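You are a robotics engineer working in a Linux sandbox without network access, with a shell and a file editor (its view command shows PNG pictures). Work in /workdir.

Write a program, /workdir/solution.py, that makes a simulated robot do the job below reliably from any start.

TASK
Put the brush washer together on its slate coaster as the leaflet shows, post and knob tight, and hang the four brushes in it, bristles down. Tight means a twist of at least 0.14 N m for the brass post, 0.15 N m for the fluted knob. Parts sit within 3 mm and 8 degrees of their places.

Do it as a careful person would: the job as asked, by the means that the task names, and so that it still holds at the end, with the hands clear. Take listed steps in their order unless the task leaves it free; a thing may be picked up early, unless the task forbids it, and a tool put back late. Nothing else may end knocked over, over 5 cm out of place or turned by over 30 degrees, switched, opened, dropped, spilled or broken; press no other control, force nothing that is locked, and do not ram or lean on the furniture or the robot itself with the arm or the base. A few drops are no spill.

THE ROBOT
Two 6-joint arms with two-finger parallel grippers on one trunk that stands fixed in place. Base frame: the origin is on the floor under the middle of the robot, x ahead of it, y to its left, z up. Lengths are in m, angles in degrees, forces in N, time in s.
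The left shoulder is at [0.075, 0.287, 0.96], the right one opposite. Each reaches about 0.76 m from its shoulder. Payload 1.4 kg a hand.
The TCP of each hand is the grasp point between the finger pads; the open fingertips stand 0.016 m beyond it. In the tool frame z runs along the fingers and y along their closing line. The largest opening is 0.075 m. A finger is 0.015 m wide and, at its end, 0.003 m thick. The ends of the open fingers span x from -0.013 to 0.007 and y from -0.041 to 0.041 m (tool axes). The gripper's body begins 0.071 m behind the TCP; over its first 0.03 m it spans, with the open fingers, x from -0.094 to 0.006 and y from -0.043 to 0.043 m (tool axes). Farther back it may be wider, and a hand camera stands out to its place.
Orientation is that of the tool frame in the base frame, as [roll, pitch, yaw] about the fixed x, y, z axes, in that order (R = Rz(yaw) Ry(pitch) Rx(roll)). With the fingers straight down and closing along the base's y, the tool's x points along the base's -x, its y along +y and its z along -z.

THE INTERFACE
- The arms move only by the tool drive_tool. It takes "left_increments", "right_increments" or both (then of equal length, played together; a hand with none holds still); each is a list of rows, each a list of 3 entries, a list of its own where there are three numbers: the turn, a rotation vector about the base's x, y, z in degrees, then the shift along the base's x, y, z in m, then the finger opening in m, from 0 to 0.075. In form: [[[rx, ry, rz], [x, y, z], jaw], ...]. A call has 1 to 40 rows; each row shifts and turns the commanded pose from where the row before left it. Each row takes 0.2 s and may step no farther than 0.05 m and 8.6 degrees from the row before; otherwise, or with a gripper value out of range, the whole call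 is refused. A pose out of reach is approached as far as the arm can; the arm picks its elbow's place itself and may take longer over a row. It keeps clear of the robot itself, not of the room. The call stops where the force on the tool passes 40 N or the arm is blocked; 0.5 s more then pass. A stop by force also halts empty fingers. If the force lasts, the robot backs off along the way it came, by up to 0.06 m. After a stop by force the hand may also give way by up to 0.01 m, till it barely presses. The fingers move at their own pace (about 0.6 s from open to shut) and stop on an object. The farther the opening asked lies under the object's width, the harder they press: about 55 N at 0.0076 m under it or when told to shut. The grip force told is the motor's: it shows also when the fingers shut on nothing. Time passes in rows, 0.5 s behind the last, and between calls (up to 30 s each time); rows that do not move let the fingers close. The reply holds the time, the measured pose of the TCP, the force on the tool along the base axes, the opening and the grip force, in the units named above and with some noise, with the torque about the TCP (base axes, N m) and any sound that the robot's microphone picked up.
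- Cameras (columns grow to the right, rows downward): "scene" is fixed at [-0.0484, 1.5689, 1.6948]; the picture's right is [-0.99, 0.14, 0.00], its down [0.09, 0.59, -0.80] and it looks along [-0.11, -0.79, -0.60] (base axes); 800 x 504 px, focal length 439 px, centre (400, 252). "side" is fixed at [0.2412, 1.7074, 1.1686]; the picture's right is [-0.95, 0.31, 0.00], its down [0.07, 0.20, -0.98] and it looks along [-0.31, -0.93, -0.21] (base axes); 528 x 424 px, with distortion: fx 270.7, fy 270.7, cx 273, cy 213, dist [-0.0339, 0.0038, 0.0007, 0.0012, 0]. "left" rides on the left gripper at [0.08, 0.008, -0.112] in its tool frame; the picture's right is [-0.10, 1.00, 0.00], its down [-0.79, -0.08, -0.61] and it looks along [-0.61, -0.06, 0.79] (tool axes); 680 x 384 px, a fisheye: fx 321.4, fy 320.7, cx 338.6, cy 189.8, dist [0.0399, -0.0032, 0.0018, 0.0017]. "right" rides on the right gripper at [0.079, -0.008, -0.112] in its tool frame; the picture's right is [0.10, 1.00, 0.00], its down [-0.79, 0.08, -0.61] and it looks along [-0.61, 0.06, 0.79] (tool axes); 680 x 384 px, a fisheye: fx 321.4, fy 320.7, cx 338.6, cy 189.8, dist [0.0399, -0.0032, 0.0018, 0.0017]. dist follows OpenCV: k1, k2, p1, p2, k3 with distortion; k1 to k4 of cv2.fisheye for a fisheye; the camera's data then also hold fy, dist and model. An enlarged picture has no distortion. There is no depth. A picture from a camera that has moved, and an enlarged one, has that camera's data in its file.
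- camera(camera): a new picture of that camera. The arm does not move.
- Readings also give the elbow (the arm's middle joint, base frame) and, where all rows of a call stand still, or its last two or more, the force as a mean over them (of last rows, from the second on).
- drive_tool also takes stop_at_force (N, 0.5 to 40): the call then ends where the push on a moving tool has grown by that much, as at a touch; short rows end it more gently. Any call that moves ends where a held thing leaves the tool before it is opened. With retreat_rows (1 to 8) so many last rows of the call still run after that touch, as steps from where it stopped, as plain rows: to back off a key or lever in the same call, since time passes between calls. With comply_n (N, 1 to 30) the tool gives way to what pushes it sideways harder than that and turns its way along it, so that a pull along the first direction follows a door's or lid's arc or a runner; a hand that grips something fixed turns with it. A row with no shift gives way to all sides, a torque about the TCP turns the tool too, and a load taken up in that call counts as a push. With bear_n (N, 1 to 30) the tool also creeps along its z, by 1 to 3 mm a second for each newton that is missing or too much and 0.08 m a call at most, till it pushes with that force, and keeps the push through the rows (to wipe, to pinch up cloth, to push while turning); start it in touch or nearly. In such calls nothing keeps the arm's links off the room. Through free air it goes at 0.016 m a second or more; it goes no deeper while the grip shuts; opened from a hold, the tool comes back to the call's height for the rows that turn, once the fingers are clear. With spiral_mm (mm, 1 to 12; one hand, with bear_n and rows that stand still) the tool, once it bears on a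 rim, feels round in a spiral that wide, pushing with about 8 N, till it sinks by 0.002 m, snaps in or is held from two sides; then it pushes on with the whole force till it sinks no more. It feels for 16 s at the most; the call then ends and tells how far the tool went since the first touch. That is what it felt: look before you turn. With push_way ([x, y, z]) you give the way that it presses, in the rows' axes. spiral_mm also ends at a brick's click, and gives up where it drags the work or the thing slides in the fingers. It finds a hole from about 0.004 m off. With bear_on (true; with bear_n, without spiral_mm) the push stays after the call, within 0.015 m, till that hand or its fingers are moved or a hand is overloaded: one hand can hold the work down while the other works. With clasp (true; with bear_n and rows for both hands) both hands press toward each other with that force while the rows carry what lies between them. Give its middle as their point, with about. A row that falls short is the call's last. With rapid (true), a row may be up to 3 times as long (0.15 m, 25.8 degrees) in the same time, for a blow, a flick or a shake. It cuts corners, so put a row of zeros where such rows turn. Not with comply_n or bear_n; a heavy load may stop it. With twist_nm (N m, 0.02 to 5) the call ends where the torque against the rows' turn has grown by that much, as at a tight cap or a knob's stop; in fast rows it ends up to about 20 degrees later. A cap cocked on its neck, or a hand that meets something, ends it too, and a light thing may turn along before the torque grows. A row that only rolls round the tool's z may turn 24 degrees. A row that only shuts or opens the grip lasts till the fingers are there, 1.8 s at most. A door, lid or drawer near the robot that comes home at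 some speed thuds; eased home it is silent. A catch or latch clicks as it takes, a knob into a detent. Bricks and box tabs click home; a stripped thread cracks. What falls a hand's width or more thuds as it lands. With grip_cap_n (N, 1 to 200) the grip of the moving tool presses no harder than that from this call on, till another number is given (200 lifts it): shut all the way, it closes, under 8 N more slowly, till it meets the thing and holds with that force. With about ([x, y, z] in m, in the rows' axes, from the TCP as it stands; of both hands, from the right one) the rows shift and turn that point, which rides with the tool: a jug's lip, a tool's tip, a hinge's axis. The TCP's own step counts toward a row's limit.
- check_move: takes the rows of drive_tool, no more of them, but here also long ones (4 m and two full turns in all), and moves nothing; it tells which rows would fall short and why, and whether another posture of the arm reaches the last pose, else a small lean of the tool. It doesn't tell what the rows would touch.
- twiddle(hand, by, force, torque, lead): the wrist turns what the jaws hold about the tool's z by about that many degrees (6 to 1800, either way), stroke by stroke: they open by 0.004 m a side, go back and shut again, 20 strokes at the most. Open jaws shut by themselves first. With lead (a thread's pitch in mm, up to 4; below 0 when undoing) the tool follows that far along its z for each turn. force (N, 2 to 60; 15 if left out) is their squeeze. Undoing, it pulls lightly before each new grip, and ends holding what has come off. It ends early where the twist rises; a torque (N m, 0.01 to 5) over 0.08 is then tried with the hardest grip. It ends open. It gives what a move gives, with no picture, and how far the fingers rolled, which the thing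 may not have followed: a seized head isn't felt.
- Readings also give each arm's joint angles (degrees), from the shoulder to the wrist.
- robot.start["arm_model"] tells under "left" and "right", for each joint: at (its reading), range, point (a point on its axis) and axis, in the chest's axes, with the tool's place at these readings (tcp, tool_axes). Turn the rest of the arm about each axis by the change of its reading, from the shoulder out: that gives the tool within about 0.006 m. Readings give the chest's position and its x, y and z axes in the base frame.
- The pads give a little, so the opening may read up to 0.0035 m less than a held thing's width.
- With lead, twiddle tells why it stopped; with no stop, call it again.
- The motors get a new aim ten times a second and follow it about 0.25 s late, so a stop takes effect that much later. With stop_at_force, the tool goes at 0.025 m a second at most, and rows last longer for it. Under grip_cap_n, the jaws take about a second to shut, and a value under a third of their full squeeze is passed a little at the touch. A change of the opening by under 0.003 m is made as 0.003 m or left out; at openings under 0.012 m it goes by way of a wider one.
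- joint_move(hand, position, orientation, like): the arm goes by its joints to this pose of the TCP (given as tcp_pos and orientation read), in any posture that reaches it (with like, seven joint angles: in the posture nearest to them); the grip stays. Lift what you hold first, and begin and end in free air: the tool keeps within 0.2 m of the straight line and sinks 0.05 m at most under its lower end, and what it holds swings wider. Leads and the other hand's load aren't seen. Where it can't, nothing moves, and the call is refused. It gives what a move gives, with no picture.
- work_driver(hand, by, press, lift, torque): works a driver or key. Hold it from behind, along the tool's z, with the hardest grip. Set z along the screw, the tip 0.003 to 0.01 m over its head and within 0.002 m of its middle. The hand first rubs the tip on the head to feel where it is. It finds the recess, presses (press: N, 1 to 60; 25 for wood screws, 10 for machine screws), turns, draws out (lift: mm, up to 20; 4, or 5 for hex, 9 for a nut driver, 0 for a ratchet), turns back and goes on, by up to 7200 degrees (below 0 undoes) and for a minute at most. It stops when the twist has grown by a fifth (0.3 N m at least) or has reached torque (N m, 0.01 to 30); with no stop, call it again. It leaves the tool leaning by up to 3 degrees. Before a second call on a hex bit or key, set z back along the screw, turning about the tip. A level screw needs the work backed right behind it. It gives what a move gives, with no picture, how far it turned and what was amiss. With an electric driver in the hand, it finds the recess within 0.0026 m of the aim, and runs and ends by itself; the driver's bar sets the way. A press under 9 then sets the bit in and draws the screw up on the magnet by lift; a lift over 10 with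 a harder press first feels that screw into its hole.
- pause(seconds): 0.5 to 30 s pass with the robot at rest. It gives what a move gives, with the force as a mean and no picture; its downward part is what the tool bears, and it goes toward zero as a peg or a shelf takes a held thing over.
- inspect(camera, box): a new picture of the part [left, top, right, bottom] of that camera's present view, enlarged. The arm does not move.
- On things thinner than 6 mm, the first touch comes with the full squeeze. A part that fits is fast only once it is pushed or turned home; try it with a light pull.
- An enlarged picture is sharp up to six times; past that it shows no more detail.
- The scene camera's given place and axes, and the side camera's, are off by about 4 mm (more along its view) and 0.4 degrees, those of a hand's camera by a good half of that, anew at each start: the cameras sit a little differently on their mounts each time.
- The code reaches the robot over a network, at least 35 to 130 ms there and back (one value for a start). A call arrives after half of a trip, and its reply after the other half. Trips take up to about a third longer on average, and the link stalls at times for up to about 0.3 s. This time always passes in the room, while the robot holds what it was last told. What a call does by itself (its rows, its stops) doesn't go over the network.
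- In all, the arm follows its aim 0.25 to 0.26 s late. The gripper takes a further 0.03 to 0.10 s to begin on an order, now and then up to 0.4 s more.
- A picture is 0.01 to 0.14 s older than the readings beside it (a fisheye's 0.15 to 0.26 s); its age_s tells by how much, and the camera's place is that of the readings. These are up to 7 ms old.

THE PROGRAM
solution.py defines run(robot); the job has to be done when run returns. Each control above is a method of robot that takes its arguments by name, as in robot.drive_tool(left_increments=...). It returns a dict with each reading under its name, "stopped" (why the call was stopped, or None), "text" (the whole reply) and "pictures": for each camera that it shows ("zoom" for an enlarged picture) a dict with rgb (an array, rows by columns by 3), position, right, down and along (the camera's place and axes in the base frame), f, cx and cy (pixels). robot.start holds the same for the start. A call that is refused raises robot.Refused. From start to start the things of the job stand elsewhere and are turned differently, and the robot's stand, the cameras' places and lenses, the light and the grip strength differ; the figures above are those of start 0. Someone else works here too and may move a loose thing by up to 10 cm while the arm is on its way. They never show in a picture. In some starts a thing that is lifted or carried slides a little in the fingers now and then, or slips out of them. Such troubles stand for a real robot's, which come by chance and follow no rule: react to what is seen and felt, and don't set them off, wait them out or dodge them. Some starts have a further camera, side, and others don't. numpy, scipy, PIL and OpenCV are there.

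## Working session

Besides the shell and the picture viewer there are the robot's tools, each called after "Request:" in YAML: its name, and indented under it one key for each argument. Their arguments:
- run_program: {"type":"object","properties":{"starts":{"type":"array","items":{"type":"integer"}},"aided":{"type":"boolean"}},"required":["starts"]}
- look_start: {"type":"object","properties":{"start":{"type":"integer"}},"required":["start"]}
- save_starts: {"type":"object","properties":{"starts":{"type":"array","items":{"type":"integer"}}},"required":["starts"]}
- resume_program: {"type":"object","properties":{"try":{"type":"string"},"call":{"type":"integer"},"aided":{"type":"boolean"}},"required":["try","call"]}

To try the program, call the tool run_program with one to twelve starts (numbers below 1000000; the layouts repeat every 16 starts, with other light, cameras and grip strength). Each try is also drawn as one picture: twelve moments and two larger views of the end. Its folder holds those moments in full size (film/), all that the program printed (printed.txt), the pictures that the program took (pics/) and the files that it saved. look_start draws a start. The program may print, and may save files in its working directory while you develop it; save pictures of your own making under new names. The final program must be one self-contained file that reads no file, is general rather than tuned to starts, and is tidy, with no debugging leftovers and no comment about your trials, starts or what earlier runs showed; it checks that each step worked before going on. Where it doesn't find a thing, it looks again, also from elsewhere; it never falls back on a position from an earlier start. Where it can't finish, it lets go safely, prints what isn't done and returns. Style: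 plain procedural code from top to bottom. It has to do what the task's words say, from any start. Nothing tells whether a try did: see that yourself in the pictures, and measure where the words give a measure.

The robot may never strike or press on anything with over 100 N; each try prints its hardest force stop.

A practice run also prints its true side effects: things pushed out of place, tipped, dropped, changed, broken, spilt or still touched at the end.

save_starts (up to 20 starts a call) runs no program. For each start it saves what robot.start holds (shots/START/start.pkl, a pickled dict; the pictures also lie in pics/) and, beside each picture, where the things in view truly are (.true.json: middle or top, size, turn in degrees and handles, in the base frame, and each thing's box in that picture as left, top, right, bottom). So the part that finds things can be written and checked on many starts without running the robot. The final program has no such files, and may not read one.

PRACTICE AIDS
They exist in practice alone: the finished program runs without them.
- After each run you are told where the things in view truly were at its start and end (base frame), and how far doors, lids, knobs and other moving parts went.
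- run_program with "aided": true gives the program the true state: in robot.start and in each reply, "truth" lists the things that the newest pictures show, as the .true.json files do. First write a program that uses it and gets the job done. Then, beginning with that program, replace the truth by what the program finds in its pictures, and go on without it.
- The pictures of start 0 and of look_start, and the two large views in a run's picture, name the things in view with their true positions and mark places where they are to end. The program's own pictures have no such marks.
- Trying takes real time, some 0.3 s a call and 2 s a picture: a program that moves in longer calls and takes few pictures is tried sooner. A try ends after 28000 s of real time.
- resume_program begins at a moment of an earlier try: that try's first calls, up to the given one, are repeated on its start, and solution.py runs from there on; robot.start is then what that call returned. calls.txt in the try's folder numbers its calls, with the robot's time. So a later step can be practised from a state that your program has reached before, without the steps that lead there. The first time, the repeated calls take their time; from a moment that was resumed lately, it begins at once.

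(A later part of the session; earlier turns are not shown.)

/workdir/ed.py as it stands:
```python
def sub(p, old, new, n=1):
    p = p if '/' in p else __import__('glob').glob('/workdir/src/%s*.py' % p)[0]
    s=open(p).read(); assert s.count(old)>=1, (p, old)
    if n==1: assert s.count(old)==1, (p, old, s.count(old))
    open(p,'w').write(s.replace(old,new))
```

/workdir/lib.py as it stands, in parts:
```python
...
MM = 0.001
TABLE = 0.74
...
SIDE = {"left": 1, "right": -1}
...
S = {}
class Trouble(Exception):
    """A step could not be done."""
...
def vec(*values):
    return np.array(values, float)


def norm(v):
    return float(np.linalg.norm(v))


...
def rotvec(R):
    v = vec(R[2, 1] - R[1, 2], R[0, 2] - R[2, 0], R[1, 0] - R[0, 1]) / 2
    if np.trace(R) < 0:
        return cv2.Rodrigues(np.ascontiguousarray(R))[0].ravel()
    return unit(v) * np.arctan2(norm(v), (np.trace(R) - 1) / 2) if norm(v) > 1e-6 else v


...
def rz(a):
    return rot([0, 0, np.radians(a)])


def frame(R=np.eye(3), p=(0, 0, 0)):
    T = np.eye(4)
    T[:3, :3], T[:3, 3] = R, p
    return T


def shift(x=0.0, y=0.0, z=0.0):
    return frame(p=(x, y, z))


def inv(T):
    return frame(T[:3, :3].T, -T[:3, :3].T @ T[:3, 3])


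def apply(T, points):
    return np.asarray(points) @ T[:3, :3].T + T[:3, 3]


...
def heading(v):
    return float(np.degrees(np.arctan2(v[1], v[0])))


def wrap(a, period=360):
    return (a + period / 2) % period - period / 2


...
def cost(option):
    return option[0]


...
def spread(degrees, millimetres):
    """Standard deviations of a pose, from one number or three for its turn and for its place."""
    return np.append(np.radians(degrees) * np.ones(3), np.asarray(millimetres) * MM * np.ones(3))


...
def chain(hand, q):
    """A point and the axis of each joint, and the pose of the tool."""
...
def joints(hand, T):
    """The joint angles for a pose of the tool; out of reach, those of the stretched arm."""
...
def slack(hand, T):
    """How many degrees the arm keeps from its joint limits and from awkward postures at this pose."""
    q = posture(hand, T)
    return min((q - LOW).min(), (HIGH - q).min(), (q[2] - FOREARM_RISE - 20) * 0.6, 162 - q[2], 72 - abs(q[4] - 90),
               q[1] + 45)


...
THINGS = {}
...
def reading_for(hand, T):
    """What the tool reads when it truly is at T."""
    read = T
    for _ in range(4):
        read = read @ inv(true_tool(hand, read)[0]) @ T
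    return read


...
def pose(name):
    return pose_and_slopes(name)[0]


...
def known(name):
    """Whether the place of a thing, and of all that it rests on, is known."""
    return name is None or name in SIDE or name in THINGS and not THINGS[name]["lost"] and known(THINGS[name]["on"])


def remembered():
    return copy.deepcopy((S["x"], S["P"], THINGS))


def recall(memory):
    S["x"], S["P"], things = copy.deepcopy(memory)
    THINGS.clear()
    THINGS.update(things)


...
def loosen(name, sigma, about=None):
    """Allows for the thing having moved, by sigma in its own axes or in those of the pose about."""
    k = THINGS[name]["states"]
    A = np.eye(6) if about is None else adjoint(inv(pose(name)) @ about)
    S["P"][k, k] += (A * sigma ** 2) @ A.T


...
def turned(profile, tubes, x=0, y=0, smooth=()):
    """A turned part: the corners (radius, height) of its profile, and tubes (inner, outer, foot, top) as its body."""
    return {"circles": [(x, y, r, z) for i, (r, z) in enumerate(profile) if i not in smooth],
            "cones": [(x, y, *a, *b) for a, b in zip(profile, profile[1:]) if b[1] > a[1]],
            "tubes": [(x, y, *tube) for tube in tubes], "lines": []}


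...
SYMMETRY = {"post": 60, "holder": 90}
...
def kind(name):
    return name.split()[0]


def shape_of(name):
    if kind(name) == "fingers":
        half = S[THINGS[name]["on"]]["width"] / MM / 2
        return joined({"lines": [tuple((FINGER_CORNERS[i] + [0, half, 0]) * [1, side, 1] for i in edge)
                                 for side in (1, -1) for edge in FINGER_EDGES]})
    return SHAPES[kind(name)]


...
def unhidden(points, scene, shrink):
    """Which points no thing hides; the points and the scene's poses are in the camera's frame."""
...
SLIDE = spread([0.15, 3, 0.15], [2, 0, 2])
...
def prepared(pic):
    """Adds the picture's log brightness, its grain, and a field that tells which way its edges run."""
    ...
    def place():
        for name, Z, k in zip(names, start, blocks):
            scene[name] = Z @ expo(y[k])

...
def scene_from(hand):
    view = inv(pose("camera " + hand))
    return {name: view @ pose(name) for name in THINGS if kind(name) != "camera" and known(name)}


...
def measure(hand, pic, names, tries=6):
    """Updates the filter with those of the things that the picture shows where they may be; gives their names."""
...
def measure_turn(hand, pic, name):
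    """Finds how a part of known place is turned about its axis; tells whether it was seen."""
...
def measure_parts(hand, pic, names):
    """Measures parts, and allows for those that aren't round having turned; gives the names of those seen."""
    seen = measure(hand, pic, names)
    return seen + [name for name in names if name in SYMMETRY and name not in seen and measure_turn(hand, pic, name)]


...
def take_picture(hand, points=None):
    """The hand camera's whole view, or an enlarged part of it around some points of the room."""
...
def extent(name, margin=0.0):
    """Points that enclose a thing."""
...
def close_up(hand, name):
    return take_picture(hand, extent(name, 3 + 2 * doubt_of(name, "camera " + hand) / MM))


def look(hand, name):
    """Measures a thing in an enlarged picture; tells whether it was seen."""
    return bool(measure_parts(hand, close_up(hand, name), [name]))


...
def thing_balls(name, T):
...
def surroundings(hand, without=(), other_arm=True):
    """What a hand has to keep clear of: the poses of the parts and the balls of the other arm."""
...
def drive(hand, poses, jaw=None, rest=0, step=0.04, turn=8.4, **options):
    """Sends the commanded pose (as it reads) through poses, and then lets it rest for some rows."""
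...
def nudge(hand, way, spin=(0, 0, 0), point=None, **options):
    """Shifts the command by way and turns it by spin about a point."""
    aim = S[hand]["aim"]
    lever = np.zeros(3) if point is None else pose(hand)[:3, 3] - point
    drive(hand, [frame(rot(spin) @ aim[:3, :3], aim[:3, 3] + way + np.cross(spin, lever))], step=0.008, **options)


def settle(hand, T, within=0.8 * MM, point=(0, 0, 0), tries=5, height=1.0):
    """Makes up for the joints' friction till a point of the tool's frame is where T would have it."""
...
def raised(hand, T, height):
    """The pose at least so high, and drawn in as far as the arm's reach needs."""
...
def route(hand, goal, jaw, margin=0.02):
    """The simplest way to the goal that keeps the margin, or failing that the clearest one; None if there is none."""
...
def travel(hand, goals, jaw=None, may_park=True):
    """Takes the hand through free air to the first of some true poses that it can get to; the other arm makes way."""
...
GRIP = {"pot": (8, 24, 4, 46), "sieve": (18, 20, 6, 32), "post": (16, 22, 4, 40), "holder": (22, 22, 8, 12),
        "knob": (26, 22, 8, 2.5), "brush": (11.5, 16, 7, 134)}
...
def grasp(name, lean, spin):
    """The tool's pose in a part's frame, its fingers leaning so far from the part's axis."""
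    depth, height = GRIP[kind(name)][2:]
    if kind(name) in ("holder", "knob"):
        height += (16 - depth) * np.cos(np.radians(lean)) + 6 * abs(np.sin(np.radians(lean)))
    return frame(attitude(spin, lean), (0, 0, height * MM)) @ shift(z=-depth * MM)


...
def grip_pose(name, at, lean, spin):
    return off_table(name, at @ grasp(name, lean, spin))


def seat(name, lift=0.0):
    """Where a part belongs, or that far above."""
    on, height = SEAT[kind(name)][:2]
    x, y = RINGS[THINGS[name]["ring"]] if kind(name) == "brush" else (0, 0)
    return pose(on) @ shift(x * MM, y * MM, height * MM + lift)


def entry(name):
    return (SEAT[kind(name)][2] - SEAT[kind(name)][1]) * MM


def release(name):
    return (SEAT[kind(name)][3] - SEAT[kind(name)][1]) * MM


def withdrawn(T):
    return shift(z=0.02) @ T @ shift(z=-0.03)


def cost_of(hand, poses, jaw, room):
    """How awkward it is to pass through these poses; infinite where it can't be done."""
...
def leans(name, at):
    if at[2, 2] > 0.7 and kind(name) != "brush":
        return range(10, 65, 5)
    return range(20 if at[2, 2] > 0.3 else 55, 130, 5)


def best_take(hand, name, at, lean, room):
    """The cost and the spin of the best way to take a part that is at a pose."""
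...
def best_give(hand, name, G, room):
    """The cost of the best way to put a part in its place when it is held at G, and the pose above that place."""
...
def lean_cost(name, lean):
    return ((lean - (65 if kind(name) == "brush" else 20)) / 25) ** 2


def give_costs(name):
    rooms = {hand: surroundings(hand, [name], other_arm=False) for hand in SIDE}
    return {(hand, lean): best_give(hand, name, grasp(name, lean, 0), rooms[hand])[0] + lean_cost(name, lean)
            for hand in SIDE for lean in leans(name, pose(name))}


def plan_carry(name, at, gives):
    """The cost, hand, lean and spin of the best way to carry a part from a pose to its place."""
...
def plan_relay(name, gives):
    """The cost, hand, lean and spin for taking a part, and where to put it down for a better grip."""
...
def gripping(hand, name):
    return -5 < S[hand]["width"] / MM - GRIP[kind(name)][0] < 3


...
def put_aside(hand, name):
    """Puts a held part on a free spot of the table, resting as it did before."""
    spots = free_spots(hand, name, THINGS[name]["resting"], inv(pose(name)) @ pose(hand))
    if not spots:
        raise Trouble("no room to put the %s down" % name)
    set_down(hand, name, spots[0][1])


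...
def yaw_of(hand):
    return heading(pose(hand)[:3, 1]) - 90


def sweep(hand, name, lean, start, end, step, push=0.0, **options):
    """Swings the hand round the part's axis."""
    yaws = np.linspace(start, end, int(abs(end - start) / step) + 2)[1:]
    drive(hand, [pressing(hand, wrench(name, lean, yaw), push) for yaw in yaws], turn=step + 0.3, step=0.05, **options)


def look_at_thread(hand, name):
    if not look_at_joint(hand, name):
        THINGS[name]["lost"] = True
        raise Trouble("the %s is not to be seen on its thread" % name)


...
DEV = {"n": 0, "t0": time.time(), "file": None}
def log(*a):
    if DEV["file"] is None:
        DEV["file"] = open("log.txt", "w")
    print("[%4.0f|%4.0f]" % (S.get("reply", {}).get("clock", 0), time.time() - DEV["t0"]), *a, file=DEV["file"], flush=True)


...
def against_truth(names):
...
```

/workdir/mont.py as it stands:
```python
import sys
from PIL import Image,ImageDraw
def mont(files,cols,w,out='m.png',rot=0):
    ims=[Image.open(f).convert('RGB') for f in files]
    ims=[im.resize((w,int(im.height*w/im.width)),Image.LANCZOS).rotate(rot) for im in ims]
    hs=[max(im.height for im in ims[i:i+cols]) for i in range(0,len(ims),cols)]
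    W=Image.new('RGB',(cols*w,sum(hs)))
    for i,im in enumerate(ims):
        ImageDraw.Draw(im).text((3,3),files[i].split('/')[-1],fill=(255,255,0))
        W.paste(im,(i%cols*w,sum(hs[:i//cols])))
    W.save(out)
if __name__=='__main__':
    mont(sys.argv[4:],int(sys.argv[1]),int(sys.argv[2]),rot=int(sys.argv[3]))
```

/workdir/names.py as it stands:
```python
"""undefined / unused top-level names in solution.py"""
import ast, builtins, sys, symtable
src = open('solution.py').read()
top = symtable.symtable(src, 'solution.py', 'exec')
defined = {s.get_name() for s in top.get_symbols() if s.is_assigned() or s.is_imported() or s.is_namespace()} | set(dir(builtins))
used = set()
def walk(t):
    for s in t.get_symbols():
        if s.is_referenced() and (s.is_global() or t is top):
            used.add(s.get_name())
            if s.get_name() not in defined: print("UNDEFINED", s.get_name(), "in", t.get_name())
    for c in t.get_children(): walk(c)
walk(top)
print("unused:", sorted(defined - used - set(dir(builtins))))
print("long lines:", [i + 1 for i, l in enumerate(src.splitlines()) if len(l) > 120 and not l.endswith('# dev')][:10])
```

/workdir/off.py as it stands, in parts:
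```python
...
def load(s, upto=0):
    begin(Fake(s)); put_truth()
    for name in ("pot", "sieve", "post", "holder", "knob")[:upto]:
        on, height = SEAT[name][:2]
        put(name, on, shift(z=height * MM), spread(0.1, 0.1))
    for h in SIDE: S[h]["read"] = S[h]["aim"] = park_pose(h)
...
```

```bash
cd /workdir && grep -l "left the tool" runs/*/log.txt | while read f; do echo == $f; grep -B4 -A1 "TROUBLE.*left the tool" $f | cut -c1-190; done; ./sm 029 | cut -c1-150; ls runs/029_start3{1,6,7}/ck_trouble*
```

```text
== runs/020_start14/log.txt
[  39|  83]   fit024 left x3.2 sur 1 sieve 0.94/757 d1.0mm 0.2deg
[  39|  83]          truth: sieve [-0.  1.  0.] z740 tilt 0/0 yaw -155.0
[  43|  86] gripped sieve 0.0166 [ 0.08  0.19 -0.02 -0.01  0.36  0.79]
[  44|  89]   TEXT stopped in row 4 (left hand): the held thing left the tool; the commanded pose is now the measured one
[  44|  89] TROUBLE sieve stopped in row 4 (left hand): the held thing left the tool; the commanded pose is now the measured one
== runs/020_start5/log.txt
[  16|  31]   fit013 left x2.3 sur 1 pot 0.84/1122 d1.2mm 0.1deg
[  16|  31]          truth: pot [-0. -0. -0.] z740 tilt 0/0 yaw 4.0
[  22|  36] gripped pot 0.0071 [ 0.15  0.28  0.08 -1.04 -0.04 -1.51]
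[  23|  38]   TEXT stopped in row 4 (left hand): the held thing left the tool; the commanded pose is now the measured one
[  23|  38] TROUBLE pot stopped in row 4 (left hand): the held thing left the tool; the commanded pose is now the measured one
== runs/026_start10/log.txt
[  86| 207] gripped sieve 0.0166 [ 0.01 -0.    0.24 -2.47  0.32  0.54]
[  88| 211]   fit044 left x2.6 sur 45 sieve 0.94/667 d15.7mm 1.7deg
[  88| 211]          truth: sieve [-5. -1. 19.] z740 tilt 1/1 yaw -78.0
[  90| 212]   TEXT stopped in row 1 (left hand): the held thing left the tool; the commanded pose is now the measured one
[  90| 212] TROUBLE sieve stopped in row 1 (left hand): the held thing left the tool; the commanded pose is now the measured one
[  90| 212] CHECKPOINT trouble89 clock 89.6
== runs/027_start25/log.txt
[  80| 264] gripped sieve 0.0165 [ 0.34  0.11 -0.06 -1.02  1.09 -0.79]
[  81| 270]   fit041 left x2.6 sur 0 sieve 0.96/668 d0.8mm 0.2deg
[  81| 270]          truth: sieve [5. 1. 2.] z768 tilt 1/1 yaw 94.0
[  84| 274]   TEXT stopped in row 6 (left hand): the held thing left the tool; the commanded pose is now the measured one
[  84| 274] TROUBLE sieve stopped in row 6 (left hand): the held thing left the tool; the commanded pose is now the measured one
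[  84| 274] CHECKPOINT trouble83 clock 83.7
== 029_start28 [ 803|2045] 4 cases
The brush washer is together and the four brushes hang in it.
== 029_start29 [ 828|2148] 3 cases
The brush washer is together and the four brushes hang in it.
== 029_start30 [ 827|2168] 6 cases
[ 624|1675] TROUBLE brush 2 the brush 2 is not where it was
The brush washer is together and the four brushes hang in it.
== 029_start31 [ 607|1459] 24 cases
[ 194| 505] TROUBLE post the post is not in the hand as it should be
[ 341| 821] TROUBLE post could not find the post
[ 558|1350] TROUBLE holder no way to carry the holder
[ 568|1371] TROUBLE holder no way to carry the holder
[ 575|1385] TROUBLE holder no way to carry the holder
[ 581|1400] TROUBLE holder no way to carry the holder
[ 588|1415] TROUBLE holder no way to carry the holder
[ 594|1429] TROUBLE holder no way to carry the holder
[ 600|1444] TROUBLE holder no way to carry the holder
[ 607|1459] TROUBLE holder no way to carry the holder
Stopped: gave up on the holder. Not done: holder, knob, brush 1, brush 2, brush 3, brush 4.
== 029_start32 [ 792|2092] 5 cases
The brush washer is together and the four brushes hang in it.
== 029_start33 [ 811|2056] 31 cases
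[  95| 289] TROUBLE pot the pot is not where it was
The brush washer is together and the four brushes hang in it.
== 029_start34 [ 735|1967] 24 cases
The brush washer is together and the four brushes hang in it.
== 029_start35 [ 779|2137] 32 cases
[ 492|1396] TROUBLE knob a pose was out of reach of the left arm
[ 646|1784] TROUBLE brush 2 the brush 2 could not be put in with that grip
The brush washer is together and the four brushes hang in it.
== 029_start36 [ 853|2188] 2 cases
[ 809|2067] TROUBLE brush 4 no clear way for the right arm
[ 813|2076] TROUBLE brush 4 no clear way for the right arm
[ 818|2086] TROUBLE brush 4 no clear way for the right arm
The brush washer is together and the four brushes hang in it.
== 029_start37 [ 690|1873] 6 cases
[  74| 219] TROUBLE pot the coaster is not where it was
The brush washer is together and the four brushes hang in it.
== 029_start38 [ 876|2268] 37 cases
[ 528|1434] TROUBLE brush 1 the fingers missed the brush 1
[ 594|1577] TROUBLE brush 2 the fingers missed the brush 2
[ 714|1897] TROUBLE brush 3 a pose was out of reach of the right arm
[ 741|1961] TROUBLE brush 3 the brush 3 could not be put in with that grip
[ 829|2144] TROUBLE brush 4 the brush 4 could not be put in with that grip
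The brush washer is together and the four brushes hang in it.
== 029_start40 [ 688|1869] 9 cases
The brush washer is together and the four brushes hang in it.
runs/029_start31/ck_trouble193.pkl
runs/029_start31/ck_trouble340.pkl
runs/029_start31/ck_trouble557.pkl
runs/029_start31/ck_trouble568.pkl
runs/029_start31/ck_trouble574.pkl
runs/029_start31/ck_trouble581.pkl
runs/029_start31/ck_trouble587.pkl
runs/029_start31/ck_trouble593.pkl
runs/029_start31/ck_trouble600.pkl
runs/029_start31/ck_trouble606.pkl
runs/029_start36/ck_trouble808.pkl
runs/029_start36/ck_trouble813.pkl
runs/029_start36/ck_trouble817.pkl
runs/029_start37/ck_trouble73.pkl
```

```bash
cd /workdir && cat off.py ed.py t2.py build.py; cat sm lg
```

```text
import lib, json, pickle, glob
from lib import *
class Fake:
    def __init__(self, s):
        self.start = pickle.load(open(f'shots/{s}/start.pkl','rb'))
        things = []
        for f in sorted(glob.glob(f'shots/{s}/pics/*.true.json'), key=lambda f: 'scene' not in f):
            for t in json.load(open(f))['things']:
                if not any(t['name'] == u['name'] and t['centre'] == u['centre'] for u in things): things.append(t)
        self.start['truth'] = things
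def load(s, upto=0):
    begin(Fake(s)); put_truth()
    for name in ("pot", "sieve", "post", "holder", "knob")[:upto]:
        on, height = SEAT[name][:2]
        put(name, on, shift(z=height * MM), spread(0.1, 0.1))
    for h in SIDE: S[h]["read"] = S[h]["aim"] = park_pose(h)
lib.log = lambda *a: None
def data(s): return pickle.load(open('runs/%s_start%d/survey.pkl'%('022' if s<8 else '023',s),'rb'))
def sub(p, old, new, n=1):
    p = p if '/' in p else __import__('glob').glob('/workdir/src/%s*.py' % p)[0]
    s=open(p).read(); assert s.count(old)>=1, (p, old)
    if n==1: assert s.count(old)==1, (p, old, s.count(old))
    open(p,'w').write(s.replace(old,new))
import re,glob,collections,numpy as np
st=collections.defaultdict(list)
for f in glob.glob('runs/02[79]*/log.txt'):
    L=open(f).read().splitlines()
    for a,b in zip(L,L[1:]):
        m=re.search(r'fit(\d+) \w+ x([0-9.]+) sur (\d+) (.*)',a)
        if m and float(m[2])>1.05 and 'truth:' in b:
            parts=m[4].split(' | ')
            for i,p in enumerate(parts):
                q=re.match(r'([a-z]+)( \w+)? ([0-9.]+)/',p)
                st[(q[1],'alone' if len(parts)==1 else 'first' if i==0 else 'mark')].append((float(q[3]),f[5:16],m[1]))
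for k,v in sorted(st.items()):
    v.sort(); x=np.array([a[0] for a in v])
    print(k,len(v),np.percentile(x,[1,5,50]).round(2),' '.join('%.2f:%s:%s'%(a,b[2:].replace('_start','_'),c) for a,b,c in v[:5]))
import sys,glob,re,base64,zlib
final=len(sys.argv)>1 and sys.argv[1]=='final'
out=''
files=sorted(glob.glob('src/[0-8]*.py'))
for f in files: out+=open(f).read()
if final:
    out=''.join(l for l in out.splitlines(True) if not l.rstrip().endswith('# dev'))
else:
    out+=open('src/90_dev.py').read()
    open('lib.py','w').write(out)
    for f in sys.argv[1:]:
        if f.endswith('.pkl'): out+='\n\nBLOB = %r\n'%base64.b64encode(zlib.compress(open(f,'rb').read()))
        else: out+='\n\n'+open(f).read()
open('solution.py','w').write(out)
compile(out,'solution.py','exec')
#!/bin/bash
# sm RUNNUMBER : short summary of a batch
for d in $(ls -d runs/$1_start* | sort -V); do echo "== ${d#runs/} $(tail -1 $d/log.txt | cut -c1-11) $(grep -c ' case' $d/log.txt) cases"; grep -hE "TROUBLE|LEAFLET" $d/log.txt | cut -c1-${2:-150}; grep -Ev '^[a-z]+( [1-4])?: ' $d/printed.txt | tail -4 | cut -c1-200; done
#!/bin/bash
# lg RUN [grep -v pattern] [width]
grep -Ev "${2:- fit0| fit[1-9]|truth:}" runs/$1/log.txt | sed -E 's/np\.(float|int)64//g; s/([0-9]\.[0-9]{3})[0-9]+/\1/g; s/  +/ /g' | cut -c1-${3:-220}
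```

```bash
cd /workdir && cat > e1.py <<'EOF'
from ed import sub
# 1. resync
sub('50', '''# ---------------------------------------------------------------- moving

''', '''# ---------------------------------------------------------------- moving

STICTION = vec(0.35, 0.7, 0.5, 0.6, 0.5, 0.5)


''')
sub('50', '''def set_jaw(hand, jaw):''', '''def trim(hand):
    """In free air: takes any lag beyond the joints' friction for an offset, which later moves then make up for."""
    arm = S[hand]
    q = joints(hand, arm["read"])
    lag = np.clip(joints(hand, arm["aim"]) - q, -STICTION, STICTION)
    old = arm["aim"]  # dev
    arm["aim"] = chain(hand, q + lag)[2] @ inv(chain(hand, q)[2]) @ arm["read"]
    log("   trim", hand, (arm["aim"] - old)[:3, 3] / MM, joints(hand, old) - q)  # dev


def set_jaw(hand, jaw):''')
sub('50', '''    """Makes up for the joints' friction till a point of the tool's frame is where T would have it."""''',
 '''    """Makes up for the joints' friction till the tool is at T; gives how far off it stays."""''')
sub('50', '''def settle(hand, T, within=0.8 * MM, point=(0, 0, 0), tries=5, height=1.0):''', '''def settle(hand, T, within, tries=5, height=1.0):''')
sub('50', '''        way, spin = apply(T, point) - apply(now, point), rotvec(T[:3, :3] @ now[:3, :3].T)
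''', '''        way, spin = (T - now)[:3, 3], rotvec(T[:3, :3] @ now[:3, :3].T)
''')
sub('50', '''            return done
        nudge(hand, way, spin * (norm(spin) > np.radians(0.6)), apply(now, point))''', '''            return norm(way)
        nudge(hand, way, spin * (norm(spin) > np.radians(0.6)))''')
sub('50', '''            return drive(hand, [reading_for(hand, T) for T in poses], jaw, rest=1, step=0.05)
''', '''            drive(hand, [reading_for(hand, T) for T in poses], jaw, rest=1, step=0.05)
            return trim(hand)
''')
sub('70', '''    sweep(hand, name, lean, start + wrap(yaw_of(hand) - start + 90) - 90, start, 20, rapid=True, rest=1)
    look_at_thread(hand, name)
''', '''    sweep(hand, name, lean, start + wrap(yaw_of(hand) - start + 90) - 90, start, 20, rapid=True, rest=1)
    look_at_thread(hand, name)
    trim(hand)
''')
sub('62', '''    settle(hand, grip_pose(name, pose(name), lean, spin), 1.2 * MM)
''', '''    if settle(hand, grip_pose(name, pose(name), lean, spin), 1.2 * MM) > 0.006:
        THINGS[name]["lost"] = True
        raise Trouble("the fingers can't get round the " + name)
''')
# 6. routes
sub('50', '''    """Stops on the way: none, then ever higher ones, then ones ever farther aside over the near part of the table."""
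    yield []
    for z in np.arange(min(start[2, 3], goal[2, 3]) + 0.02, 1.1, 0.025):
        yield [raised(hand, start, z), raised(hand, goal, z)]
''', '''    """Stops on the way: none, then ever higher ones, then ones beside the goal, then ones ever farther aside."""
    yield []
    for z in np.arange(min(start[2, 3], goal[2, 3]) + 0.02, 1.15, 0.025):
        yield [raised(hand, start, z), raised(hand, goal, z)]
    for distance, turn in itertools.product((0.08, 0.14), range(0, 360, 30)):
        beside = shift(*rz(turn) @ vec(distance, 0, 0.02)) @ goal
        if slack(hand, beside) > 4:
            yield [raised(hand, start, beside[2, 3]), beside]
''')
# 5. gives
sub('60', '''def best_give(hand, name, G, room):
    """The cost of the best way to put a part in its place when it is held at G, and the pose above that place."""
    options = []
    for yaw in range(0, 360, 15):
        T = frame(rz(yaw), seat(name, release(name))[:3, 3]) @ G
        poses = [T, shift(z=entry(name) - release(name) + 0.02) @ T, withdrawn(T)]
        options.append((cost_of(hand, poses, (GRIP[kind(name)][0] + 10) * MM, room), poses[1]))
    return min(options, key=cost)
''', '''def ways_in(hand, name, G, room, step=15):
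    """The ways to put in a part that is held at G, best first: each with its cost and the pose above the place."""
    options = []
    for yaw in range(0, 360, step):
        T = frame(rz(yaw - heading(G[:3, 1])), seat(name, release(name))[:3, 3]) @ G
        poses = [T, shift(z=entry(name) - release(name) + 0.02) @ T, withdrawn(T)]
        options.append((cost_of(hand, poses, (GRIP[kind(name)][0] + 10) * MM, room), poses[1]))
    return sorted(options, key=cost)


def give_cost(hand, name, lean, room):
    return cost(ways_in(hand, name, grasp(name, lean, 0), room)[0])
''')
sub('60', '''best_give(hand, name, grasp(name, lean, 0), rooms[hand])[0] + lean_cost(name, lean)''', '''give_cost(hand, name, lean, rooms[hand]) + lean_cost(name, lean)''')
sub('60', '''    return max(0, 16 - free) / 6 + max(0, 0.012 - gap) / 0.006 + (q[5] / 80) ** 2 + ((q[4] - 90) / 50) ** 2
''', '''    narrow = max(0, 16 - free) / 6 + max(0, 7 - free) / 2 + max(0, 12 - gap / MM) / 6 + max(0, 4 - gap / MM) / 2
    return narrow + (q[5] / 80) ** 2 + ((q[4] - 90) / 50) ** 2
''')
sub('62', '''    awkward, over = best_give(hand, name, inv(pose(name)) @ pose(hand), surroundings(hand, [name], other_arm=False))
    if awkward == np.inf:
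        put_aside(hand, name)
        raise Trouble("the %s could not be put in with that grip" % name)
    travel(hand, [over])
''', '''    options = ways_in(hand, name, inv(pose(name)) @ pose(hand), surroundings(hand, [name], other_arm=False), 5)
    if cost(options[0]) == np.inf:
        put_aside(hand, name)
        raise Trouble("the %s could not be put in with that grip" % name)
    travel(hand, [over for awkward, over in options[:12:3] if awkward < np.inf])
''')
sub('62', '''        hardness[ring] = sum(min(9, cost(best_give(hand, name, grasp(name, lean, 0), dict(room, things=things))))
                             for lean in (65, 85))''', '''        hardness[ring] = sum(min(9, give_cost(hand, name, lean, dict(room, things=things))) for lean in (65, 85))''')
# 3. relay leans
sub('60', '''def leans(name, at):
    if at[2, 2] > 0.7 and kind(name) != "brush":
        return range(10, 65, 5)
''', '''def leans(name, at, least=10):
    if at[2, 2] > 0.7 and kind(name) != "brush":
        return range(least, 65, 5)
''')
sub('60', '''        take, spin, lean = min(best_take(hand, name, pose(name), lean, room) + (lean,)
                               for lean in leans(name, pose(name)))
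''', '''        takes = {lean: best_take(hand, name, pose(name), lean, room) for lean in leans(name, pose(name), -40)}
        lean = min(takes, key=lambda lean: cost(takes[lean]) + max(0, 10 - lean) / 25)
        take, spin = takes[lean]
''')
EOF
python3 e1.py && python3 build.py && python3 names.py
cat > t6.py <<'EOF'
from off import *
import sys, time
def ck(f):
    st,th,clock=pickle.load(open(f,'rb')); S.clear(); S.update(st); THINGS.clear(); THINGS.update(th); S['reply']={'clock':clock}
ck('runs/029_start31/ck_trouble557.pkl')
THINGS['holder']['lost']=False
for h in SIDE: S[h]['barred']=[]
t=time.time()
g=give_costs('holder'); print(pose('holder')[:3,3], plan_carry('holder',pose('holder'),g), plan_relay('holder',g), time.time()-t)
ck('runs/029_start36/ck_trouble808.pkl')
hand='right'; name='brush 4'
t=time.time()
o=ways_in(hand,name,inv(pose(name))@pose(hand),surroundings(hand,[name],other_arm=False),5)
print([round(c,1) for c,_ in o[:12]], time.time()-t)
lib.log=print
for c,T in o[:12:3]:
    t=time.time(); r=route(hand,T,S[hand]['width']); print(c, r and len(r), time.time()-t)
EOF
python3 t6.py
```

```text
unused: ['ConvexHull', '_', 'put_truth', 'restore', 'run']
long lines: [1906, 1921, 1925, 1934, 1959, 1978, 1979, 1985, 1988, 1998]
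[0.2  0.34 0.74] (inf, None, None, None) (np.float64(0.7111642826520319), 'left', -35, np.float64(388.6209019788786), array([[ 0.92,  0.39, -0.  ,  0.27],
       [-0.39,  0.92,  0.  ,  0.2 ],
       [ 0.  , -0.  ,  1.  ,  0.75],
       [ 0.  ,  0.  ,  0.  ,  1.  ]])) 3.362870931625366
[np.float64(0.0), np.float64(0.0), np.float64(0.0), np.float64(0.1), np.float64(0.1), np.float64(0.1), np.float64(0.3), np.float64(0.6), np.float64(0.9), np.float64(1.1), np.float64(1.2), np.float64(1.3)] 0.1207284927368164
0.0034950756890507802 18 0.3687167167663574
0.05104935423972663 18 0.24880528450012207
0.2542296204086522 18 0.24645614624023438
1.0806717259247847 20 0.4050614833831787
```

```bash
cd /workdir && cat > e2.py <<'EOF'
from ed import sub
sub('40', '''def extent(name, margin=0.0):
    """Points that enclose a thing."""
    shape = shape_of(name)
    a = np.radians(np.arange(0, 360, 45))
    points = [(x + (r + margin) * np.cos(t), y + (r + margin) * np.sin(t), z)
              for x, y, _, r, foot, top in shape["tubes"] for z in (foot - margin, top + margin) for t in a]
    return apply(pose(name), np.array(points) * MM)
''', '''def extent(name, at, margin=0.0):
    """Points that enclose a thing at a pose."""
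    a = np.radians(np.arange(0, 360, 45))
    points = [(x + (r + margin) * np.cos(t), y + (r + margin) * np.sin(t), z)
              for x, y, _, r, foot, top in shape_of(name)["tubes"] for z in (foot - margin, top + margin) for t in a]
    return apply(at, np.array(points) * MM)
''')
sub('40', '''extent(name, 3 + 2 * doubt_of''', '''extent(name, pose(name), 3 + 2 * doubt_of''')
sub('62', '''    pic = take_picture(eye, np.concatenate([extent(part, 3) for part in (name, below[below[0] == "post"])]))
''', '''    pic = take_picture(eye, np.concatenate([extent(part, pose(part), 3) for part in (name, below[below[0] == "post"])]))
''')
sub('60', '''    balls = thing_balls(name, at)
    return shift(z=TABLE - (balls[:, 2] - balls[:, 3]).min()) @ at
''', '''    return shift(z=TABLE - extent(name, at)[:, 2].min()) @ at
''')
sub('40', '''    """Updates the filter with those of the things that the picture shows where they may be; gives their names."""''',
 '''    """Updates the filter with those things that the picture shows where they may be; gives how well each matches."""''')
sub('40', '''            against_truth(names)  # dev
            break
        else:
            names.remove(worst)
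    return names
''', '''            against_truth(names)  # dev
            return result["match"]
        else:
            names.remove(worst)
    return {}
''')
sub('40', '''    """Finds how a part of known place is turned about its axis; tells whether it was seen."""''', '''    """Measures a part of known place that may be turned any way about its axis."""''')
sub('40', '''    if measure(hand, pic, [name]):
        return True
    recall(before)
    return False
''', '''    seen = measure(hand, pic, [name])
    if not seen:
        recall(before)
    return seen
''')
sub('40', '''    """Measures parts, and allows for those that aren't round having turned; gives the names of those seen."""
    seen = measure(hand, pic, names)
    return seen + [name for name in names if name in SYMMETRY and name not in seen and measure_turn(hand, pic, name)]
''', '''    """Measures parts together, and then singly those that were missed; those that aren't round may have turned."""
    seen = measure(hand, pic, names)
    for name in [name for name in names if name not in seen]:
        if name in SYMMETRY:
            seen.update(measure_turn(hand, pic, name))
        elif len(names) > 1:
            seen.update(measure(hand, pic, [name]))
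    return seen
''')
sub('40', '''    """Measures a thing in an enlarged picture; tells whether it was seen."""
    return bool(measure_parts(hand, close_up(hand, name), [name]))
''', '''    """Measures a thing in an enlarged picture; gives how well it matches, 0 if it isn't seen."""
    return measure_parts(hand, close_up(hand, name), [name]).get(name, 0.0)


def look_widely(hand, name, allowances, about):
    """Looks for a thing that may have moved, allowing for ever more till it matches well; tells if it is seen."""
    before, results = remembered(), []
    for sigma in allowances:
        recall(before)
        loosen(name, sigma, about)
        results.append((look(hand, name) - 0.04 * len(results), remembered()))
        if cost(results[-1]) > 0.74:
            break
    match, memory = max(results, key=cost)
    recall(memory if match > 0.6 else before)
    return match > 0.6
''')
sub('62', '''    for slide in (1, 3):
        loosen(name, slide * SLIDE, pose(hand))
        if gripping(hand, name) and look(hand, name):
            return
    raise Trouble("the %s is not in the hand as it should be" % name)
''', '''    if not (gripping(hand, name) and look_widely(hand, name, (SLIDE, 3 * SLIDE), pose(hand))):
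        raise Trouble("the %s is not in the hand as it should be" % name)
''')
sub('62', '''    """Makes sure that a part is still where it was."""
    loosen(name, spread([0, 0, 1], [0.5, 0.5, 0]), frame(p=pose(name)[:3, 3]))
    if not look(hand, name):
''', '''    """Makes sure that a part is still where it was, or near there."""
    allowances = spread([0, 0, 1], [0.5, 0.5, 0]), spread([2, 2, 6], [8, 8, 2])
    if not look_widely(hand, name, allowances, frame(p=pose(name)[:3, 3])):
''')
sub('55', '''    seen[seen] = unhidden(points[seen], scene_from(hand), -4)
''', '''    seen[seen] = unhidden(points[seen], {name: Z for name, Z in scene_from(hand).items() if name != "block"}, -4)
''')
sub('55', '''        return [(R, 5, 0) for R in upright] + [(R @ rz(30), 8, 0.05) for R in lying]
''', '''        on_block = [(R, 24, 0.02) for R in upright if known("block")]
        return [(R, 5, 0) for R in upright] + on_block + [(R @ rz(30), 8, 0.05) for R in lying]
''')
sub('55', '''    if name == "post" and R[2, 2] > 0.5:
''', '''    if name == "post" and foot == 5:
''')
sub('55', '''["match"].values()) > 0.62 and''', '''["match"].values()) > 0.65 and''')
EOF
python3 e2.py && python3 build.py && python3 names.py; grep -n "extent(" src/*.py; grep -B12 -A3 "TROUBLE pot the coaster" runs/029_start37/log.txt | cut -c1-200;  grep -B8 -A25 "TROUBLE post the post is not in" runs/029_start31/log.txt | cut -c1-200
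```

```text
unused: ['ConvexHull', '_', 'put_truth', 'restore', 'run']
long lines: [1921, 1936, 1940, 1949, 1974, 1993, 1994, 2000, 2003, 2013]
src/40_vision.py:251:def extent(name, at, margin=0.0):
src/40_vision.py:266:    return take_picture(hand, extent(name, pose(name), 3 + 2 * doubt_of(name, "camera " + hand) / MM))
src/60_handling.py:130:    return shift(z=TABLE - extent(name, at)[:, 2].min()) @ at
src/62_placing.py:126:    pic = take_picture(eye, np.concatenate([extent(part, pose(part), 3) for part in (name, below[below[0] == "post"])]))
[  69| 204]          truth: pot [12.  7.  1.] z758 tilt 0/0 yaw 4.0 | coaster [12.  6.  0.] z740 tilt 0/0 yaw -92.0
[  69| 204]    lowered 2.5 [1.4  2.66 0.06]
[  70| 206]    step -1.0 [-0.13  0.26  0.77] 0.1 lag [ 2.99 -1.19 -0.76] [0.4, -0.3, -0.9]
[  70| 208]    step -1.0 [-0.22  0.07  0.57] 0.1 lag [ 3.22 -1.26 -2.33] [-0.7, 0.0, 2.0]
[  71| 209]    step -1.0 [-0.32 -0.02  0.47] 0.1 lag [ 3.54 -1.24 -3.8 ] [-0.5, 1.0, 2.1]
[  71| 212]   fit044 left x2.2 sur 2 pot 0.92/976 d0.1mm 0.1deg | coaster 0.87/804 d0.4mm 0.0deg
[  71| 212]          truth: pot [12.  7.  0.] z756 tilt 0/0 yaw 4.0 | coaster [12.  7.  0.] z740 tilt 0/0 yaw -92.0
[  71| 212]    lowered -1.0 [0.65 0.27 0.1 ]
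[  74| 219]   case005 ['pot', 'coaster'] ['0.92/0.50 s8', '0.36/0.44 s7', '0.36/0.51 s5', '0.92/0.49 s8', '0.36/0.48 s3', '0.51/0.50 s8']
[  74| 219]   fit045 left x2.6 sur 8 pot 0.92/1100 d4.3mm 0.1deg | coaster 0.50/660 d1.3mm 0.1deg
[  74| 219]   fit046 left x2.6 sur 6 pot 0.92/1100 d4.3mm 0.1deg
[  74| 219]          truth: pot [12.  8.  3.] z756 tilt 0/0 yaw 4.0
[  74| 219] TROUBLE pot the coaster is not where it was
[  74| 219] CHECKPOINT trouble73 clock 73.7
[  81| 232]   fit047 left x1.0 sur 1 fingers left 0.96/250 d0.1mm 0.0deg
[  81| 232]   fit048 left x1.0 sur 4 sieve 0.83/181 d2.6mm 0.2deg | post 0.70/77 d2.0mm 0.3deg | knob 0.74/57 d2.4mm 0.2deg | brush 1 0.70/108 d2.0mm 0.2deg | brush 2 0.79/81 d2.0mm 0.2deg | brush 3 0
[ 184| 485] placed sieve True [0.54 0.2  0.08]
[ 184| 485] CHECKPOINT sieve clock 183.5
[ 184| 486] plan post (np.float64(0.5680698569783377), 'left', 15, 330) (np.float64(0.5680698569783377), 'left', 15, 330)
[ 189| 495]   fit099 left x4.2 sur 3 post 0.87/446 d1.2mm 0.2deg
[ 189| 495]          truth: post [-9.  5.  2.] z746 tilt 0/0 yaw -115.0
[ 190| 499]   fit100 left x3.1 sur 6 post 0.91/470 d1.8mm 0.1deg
[ 190| 499]          truth: post [-9.  6.  2.] z746 tilt 0/0 yaw -115.0
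[ 192| 502] gripped post 0.0149 [-0.22 -0.   -0.27 -0.12  0.2   0.34]
[ 194| 505] TROUBLE post the post is not in the hand as it should be
[ 194| 505] CHECKPOINT trouble193 clock 193.7
[ 199| 518]   fit101 left x1.0 sur 0 fingers left 0.95/258 d0.1mm 0.0deg
[ 199| 518]   fit102 left x1.0 sur 3 coaster 0.79/252 d1.7mm 0.1deg | holder 0.83/54 d1.1mm 0.1deg | knob 0.75/60 d0.8mm 0.1deg | brush 3 0.68/90 d0.8mm 0.2deg | brush 4 0.54/63 d0.8mm 0.2deg
[ 199| 518]          truth: coaster [-3.  5.  0.] z740 tilt 0/0 yaw -106.0 | holder [-8.  5.  0.] z740 tilt 0/0 yaw -174.0 | knob [-5.  4.  0.] z740 tilt 0/0 yaw -88.0 | brush 3 [-2.  5.  0.] z753 til
[ 202| 524]   fit103 left x1.0 sur 1 fingers left 0.92/256 d0.2mm 0.0deg
[ 202| 524]   fit104 left x1.0 sur 2 coaster 0.80/353 d2.0mm 0.2deg | knob 0.88/42 d1.7mm 0.2deg | brush 1 0.75/99 d2.3mm 0.2deg | brush 2 0.73/94 d2.2mm 0.2deg | brush 3 0.72/54 d2.1mm 0.2deg | brush
[ 202| 524]          truth: coaster [-3.  5.  0.] z740 tilt 0/0 yaw -106.0 | knob [-5.  4.  0.] z740 tilt 0/0 yaw -88.0 | brush 1 [-0.  4. -1.] z753 tilt 90/90 yaw -114.0 | brush 2 [-1.  5. -1.] z753 
[ 206| 534]   fit105 right x1.0 sur 0 fingers right 0.95/266 d0.2mm 0.0deg
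[ 206| 534]   fit106 right x1.0 sur 6 coaster 0.77/325 d1.2mm 0.1deg | holder 0.75/122 d0.8mm 0.1deg | knob 0.91/73 d0.7mm 0.1deg | brush 1 0.93/59 d0.6mm 0.1deg | brush 2 0.92/135 d0.6mm 0.1deg | bru
[ 206| 534]          truth: coaster [-3.  5.  0.] z740 tilt 0/0 yaw -106.0 | holder [-8.  5.  0.] z740 tilt 0/0 yaw -174.0 | knob [-5.  4.  0.] z740 tilt 0/0 yaw -88.0 | brush 1 [-0.  4. -1.] z753 til
[ 210| 541]   fit107 left x1.0 sur 1 fingers left 0.96/258 d0.1mm 0.1deg
[ 210| 541]   fit108 left x1.0 sur 1 coaster 0.75/228 d1.4mm 0.1deg
[ 210| 541]          truth: coaster [-3.  5.  0.] z740 tilt 0/0 yaw -106.0
[ 213| 547]   fit109 right x1.0 sur 0 fingers right 0.97/266 d0.1mm 0.0deg
[ 213| 547]   fit110 right x1.0 sur 2 coaster 0.94/202 d1.1mm 0.1deg | brush 1 0.87/147 d1.0mm 0.1deg | brush 2 0.84/157 d1.0mm 0.1deg | brush 3 0.87/135 d0.9mm 0.2deg | brush 4 0.84/148 d1.0mm 0.1deg
[ 213| 547]          truth: coaster [-3.  5.  0.] z740 tilt 0/0 yaw -106.0 | brush 1 [-0.  4. -1.] z753 tilt 90/90 yaw -114.0 | brush 2 [-1.  5. -1.] z753 tilt 90/90 yaw -114.0 | brush 3 [-2.  5.  0.]
[ 216| 555]   fit111 left x1.0 sur 2 fingers left 0.93/256 d0.3mm 0.0deg
[ 216| 555]   fit112 left x1.0 sur 1 coaster 0.76/203 d0.9mm 0.1deg | knob 0.79/73 d0.9mm 0.1deg
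[ 216| 555]          truth: coaster [-3.  5.  0.] z740 tilt 0/0 yaw -106.0 | knob [-5.  4.  0.] z740 tilt 0/0 yaw -88.0
[ 220| 562]   fit113 right x1.0 sur 0 fingers right 0.96/266 d0.1mm 0.0deg
[ 220| 562]   fit114 right x1.0 sur 5 coaster 0.72/157 d4.2mm 0.4deg | knob 0.77/57 d3.9mm 0.4deg | brush 1 0.95/59 d3.5mm 0.2deg | brush 2 0.86/139 d3.6mm 0.2deg | brush 3 0.81/132 d3.7mm 0.2deg | br
[ 220| 562]          truth: coaster [-3.  5.  0.] z740 tilt 0/0 yaw -106.0 | knob [-5.  4.  0.] z740 tilt 0/0 yaw -88.0 | brush 1 [-0.  4. -1.] z753 tilt 90/90 yaw -114.0 | brush 2 [-1.  5. -1.] z753 
[ 223| 569]   fit115 left x1.0 sur 0 fingers left 0.94/258 d0.1mm 0.0deg
[ 223| 569]   fit116 left x1.0 sur 2 coaster 0.81/255 d1.8mm 0.2deg | brush 3 0.59/105 d1.8mm 0.2deg | brush 4 0.66/62 d1.9mm 0.2deg
[ 223| 569]          truth: coaster [-3.  5.  0.] z740 tilt 0/0 yaw -106.0 | brush 3 [-2.  5.  0.] z753 tilt 90/90 yaw -114.0 | brush 4 [-1.  5. -0.] z753 tilt 90/90 yaw -114.0
```

```bash
cd /workdir && cat > t7.py <<'EOF'
from off import *
import sys, time
lib.log=print
st,th,hand,pic,names,tr=pickle.load(open(sys.argv[1],'rb')); S.clear(); S.update(st); THINGS.clear(); THINGS.update(th); S['reply']={'clock':0}
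lib.dump_case=lambda *a:None
DEV['truth']=tr
print(measure_parts(hand, prepared(pic), names))
EOF
mkdir -p tmp && cd tmp && rm -f fit* && PYTHONPATH=.. python3 ../t7.py ../runs/029_start37/case005.pkl | cut -c1-200; cd ..; python3 mont.py 3 520 0 runs/029_start37/fit044.jpg runs/029_start37/fit045.jpg $(ls tmp/fit* | tail -1)
```

```text
Traceback (most recent call last):
  File "/workdir/tmp/../t7.py", line 1, in <module>
    from off import *
  File "/workdir/off.py", line 1, in <module>
    import lib, json, pickle, glob
  File "/workdir/lib.py", line 11, in <module>
    import cv2
ModuleNotFoundError: No module named 'cv2'
ls: cannot access 'tmp/fit*': No such file or directory
```

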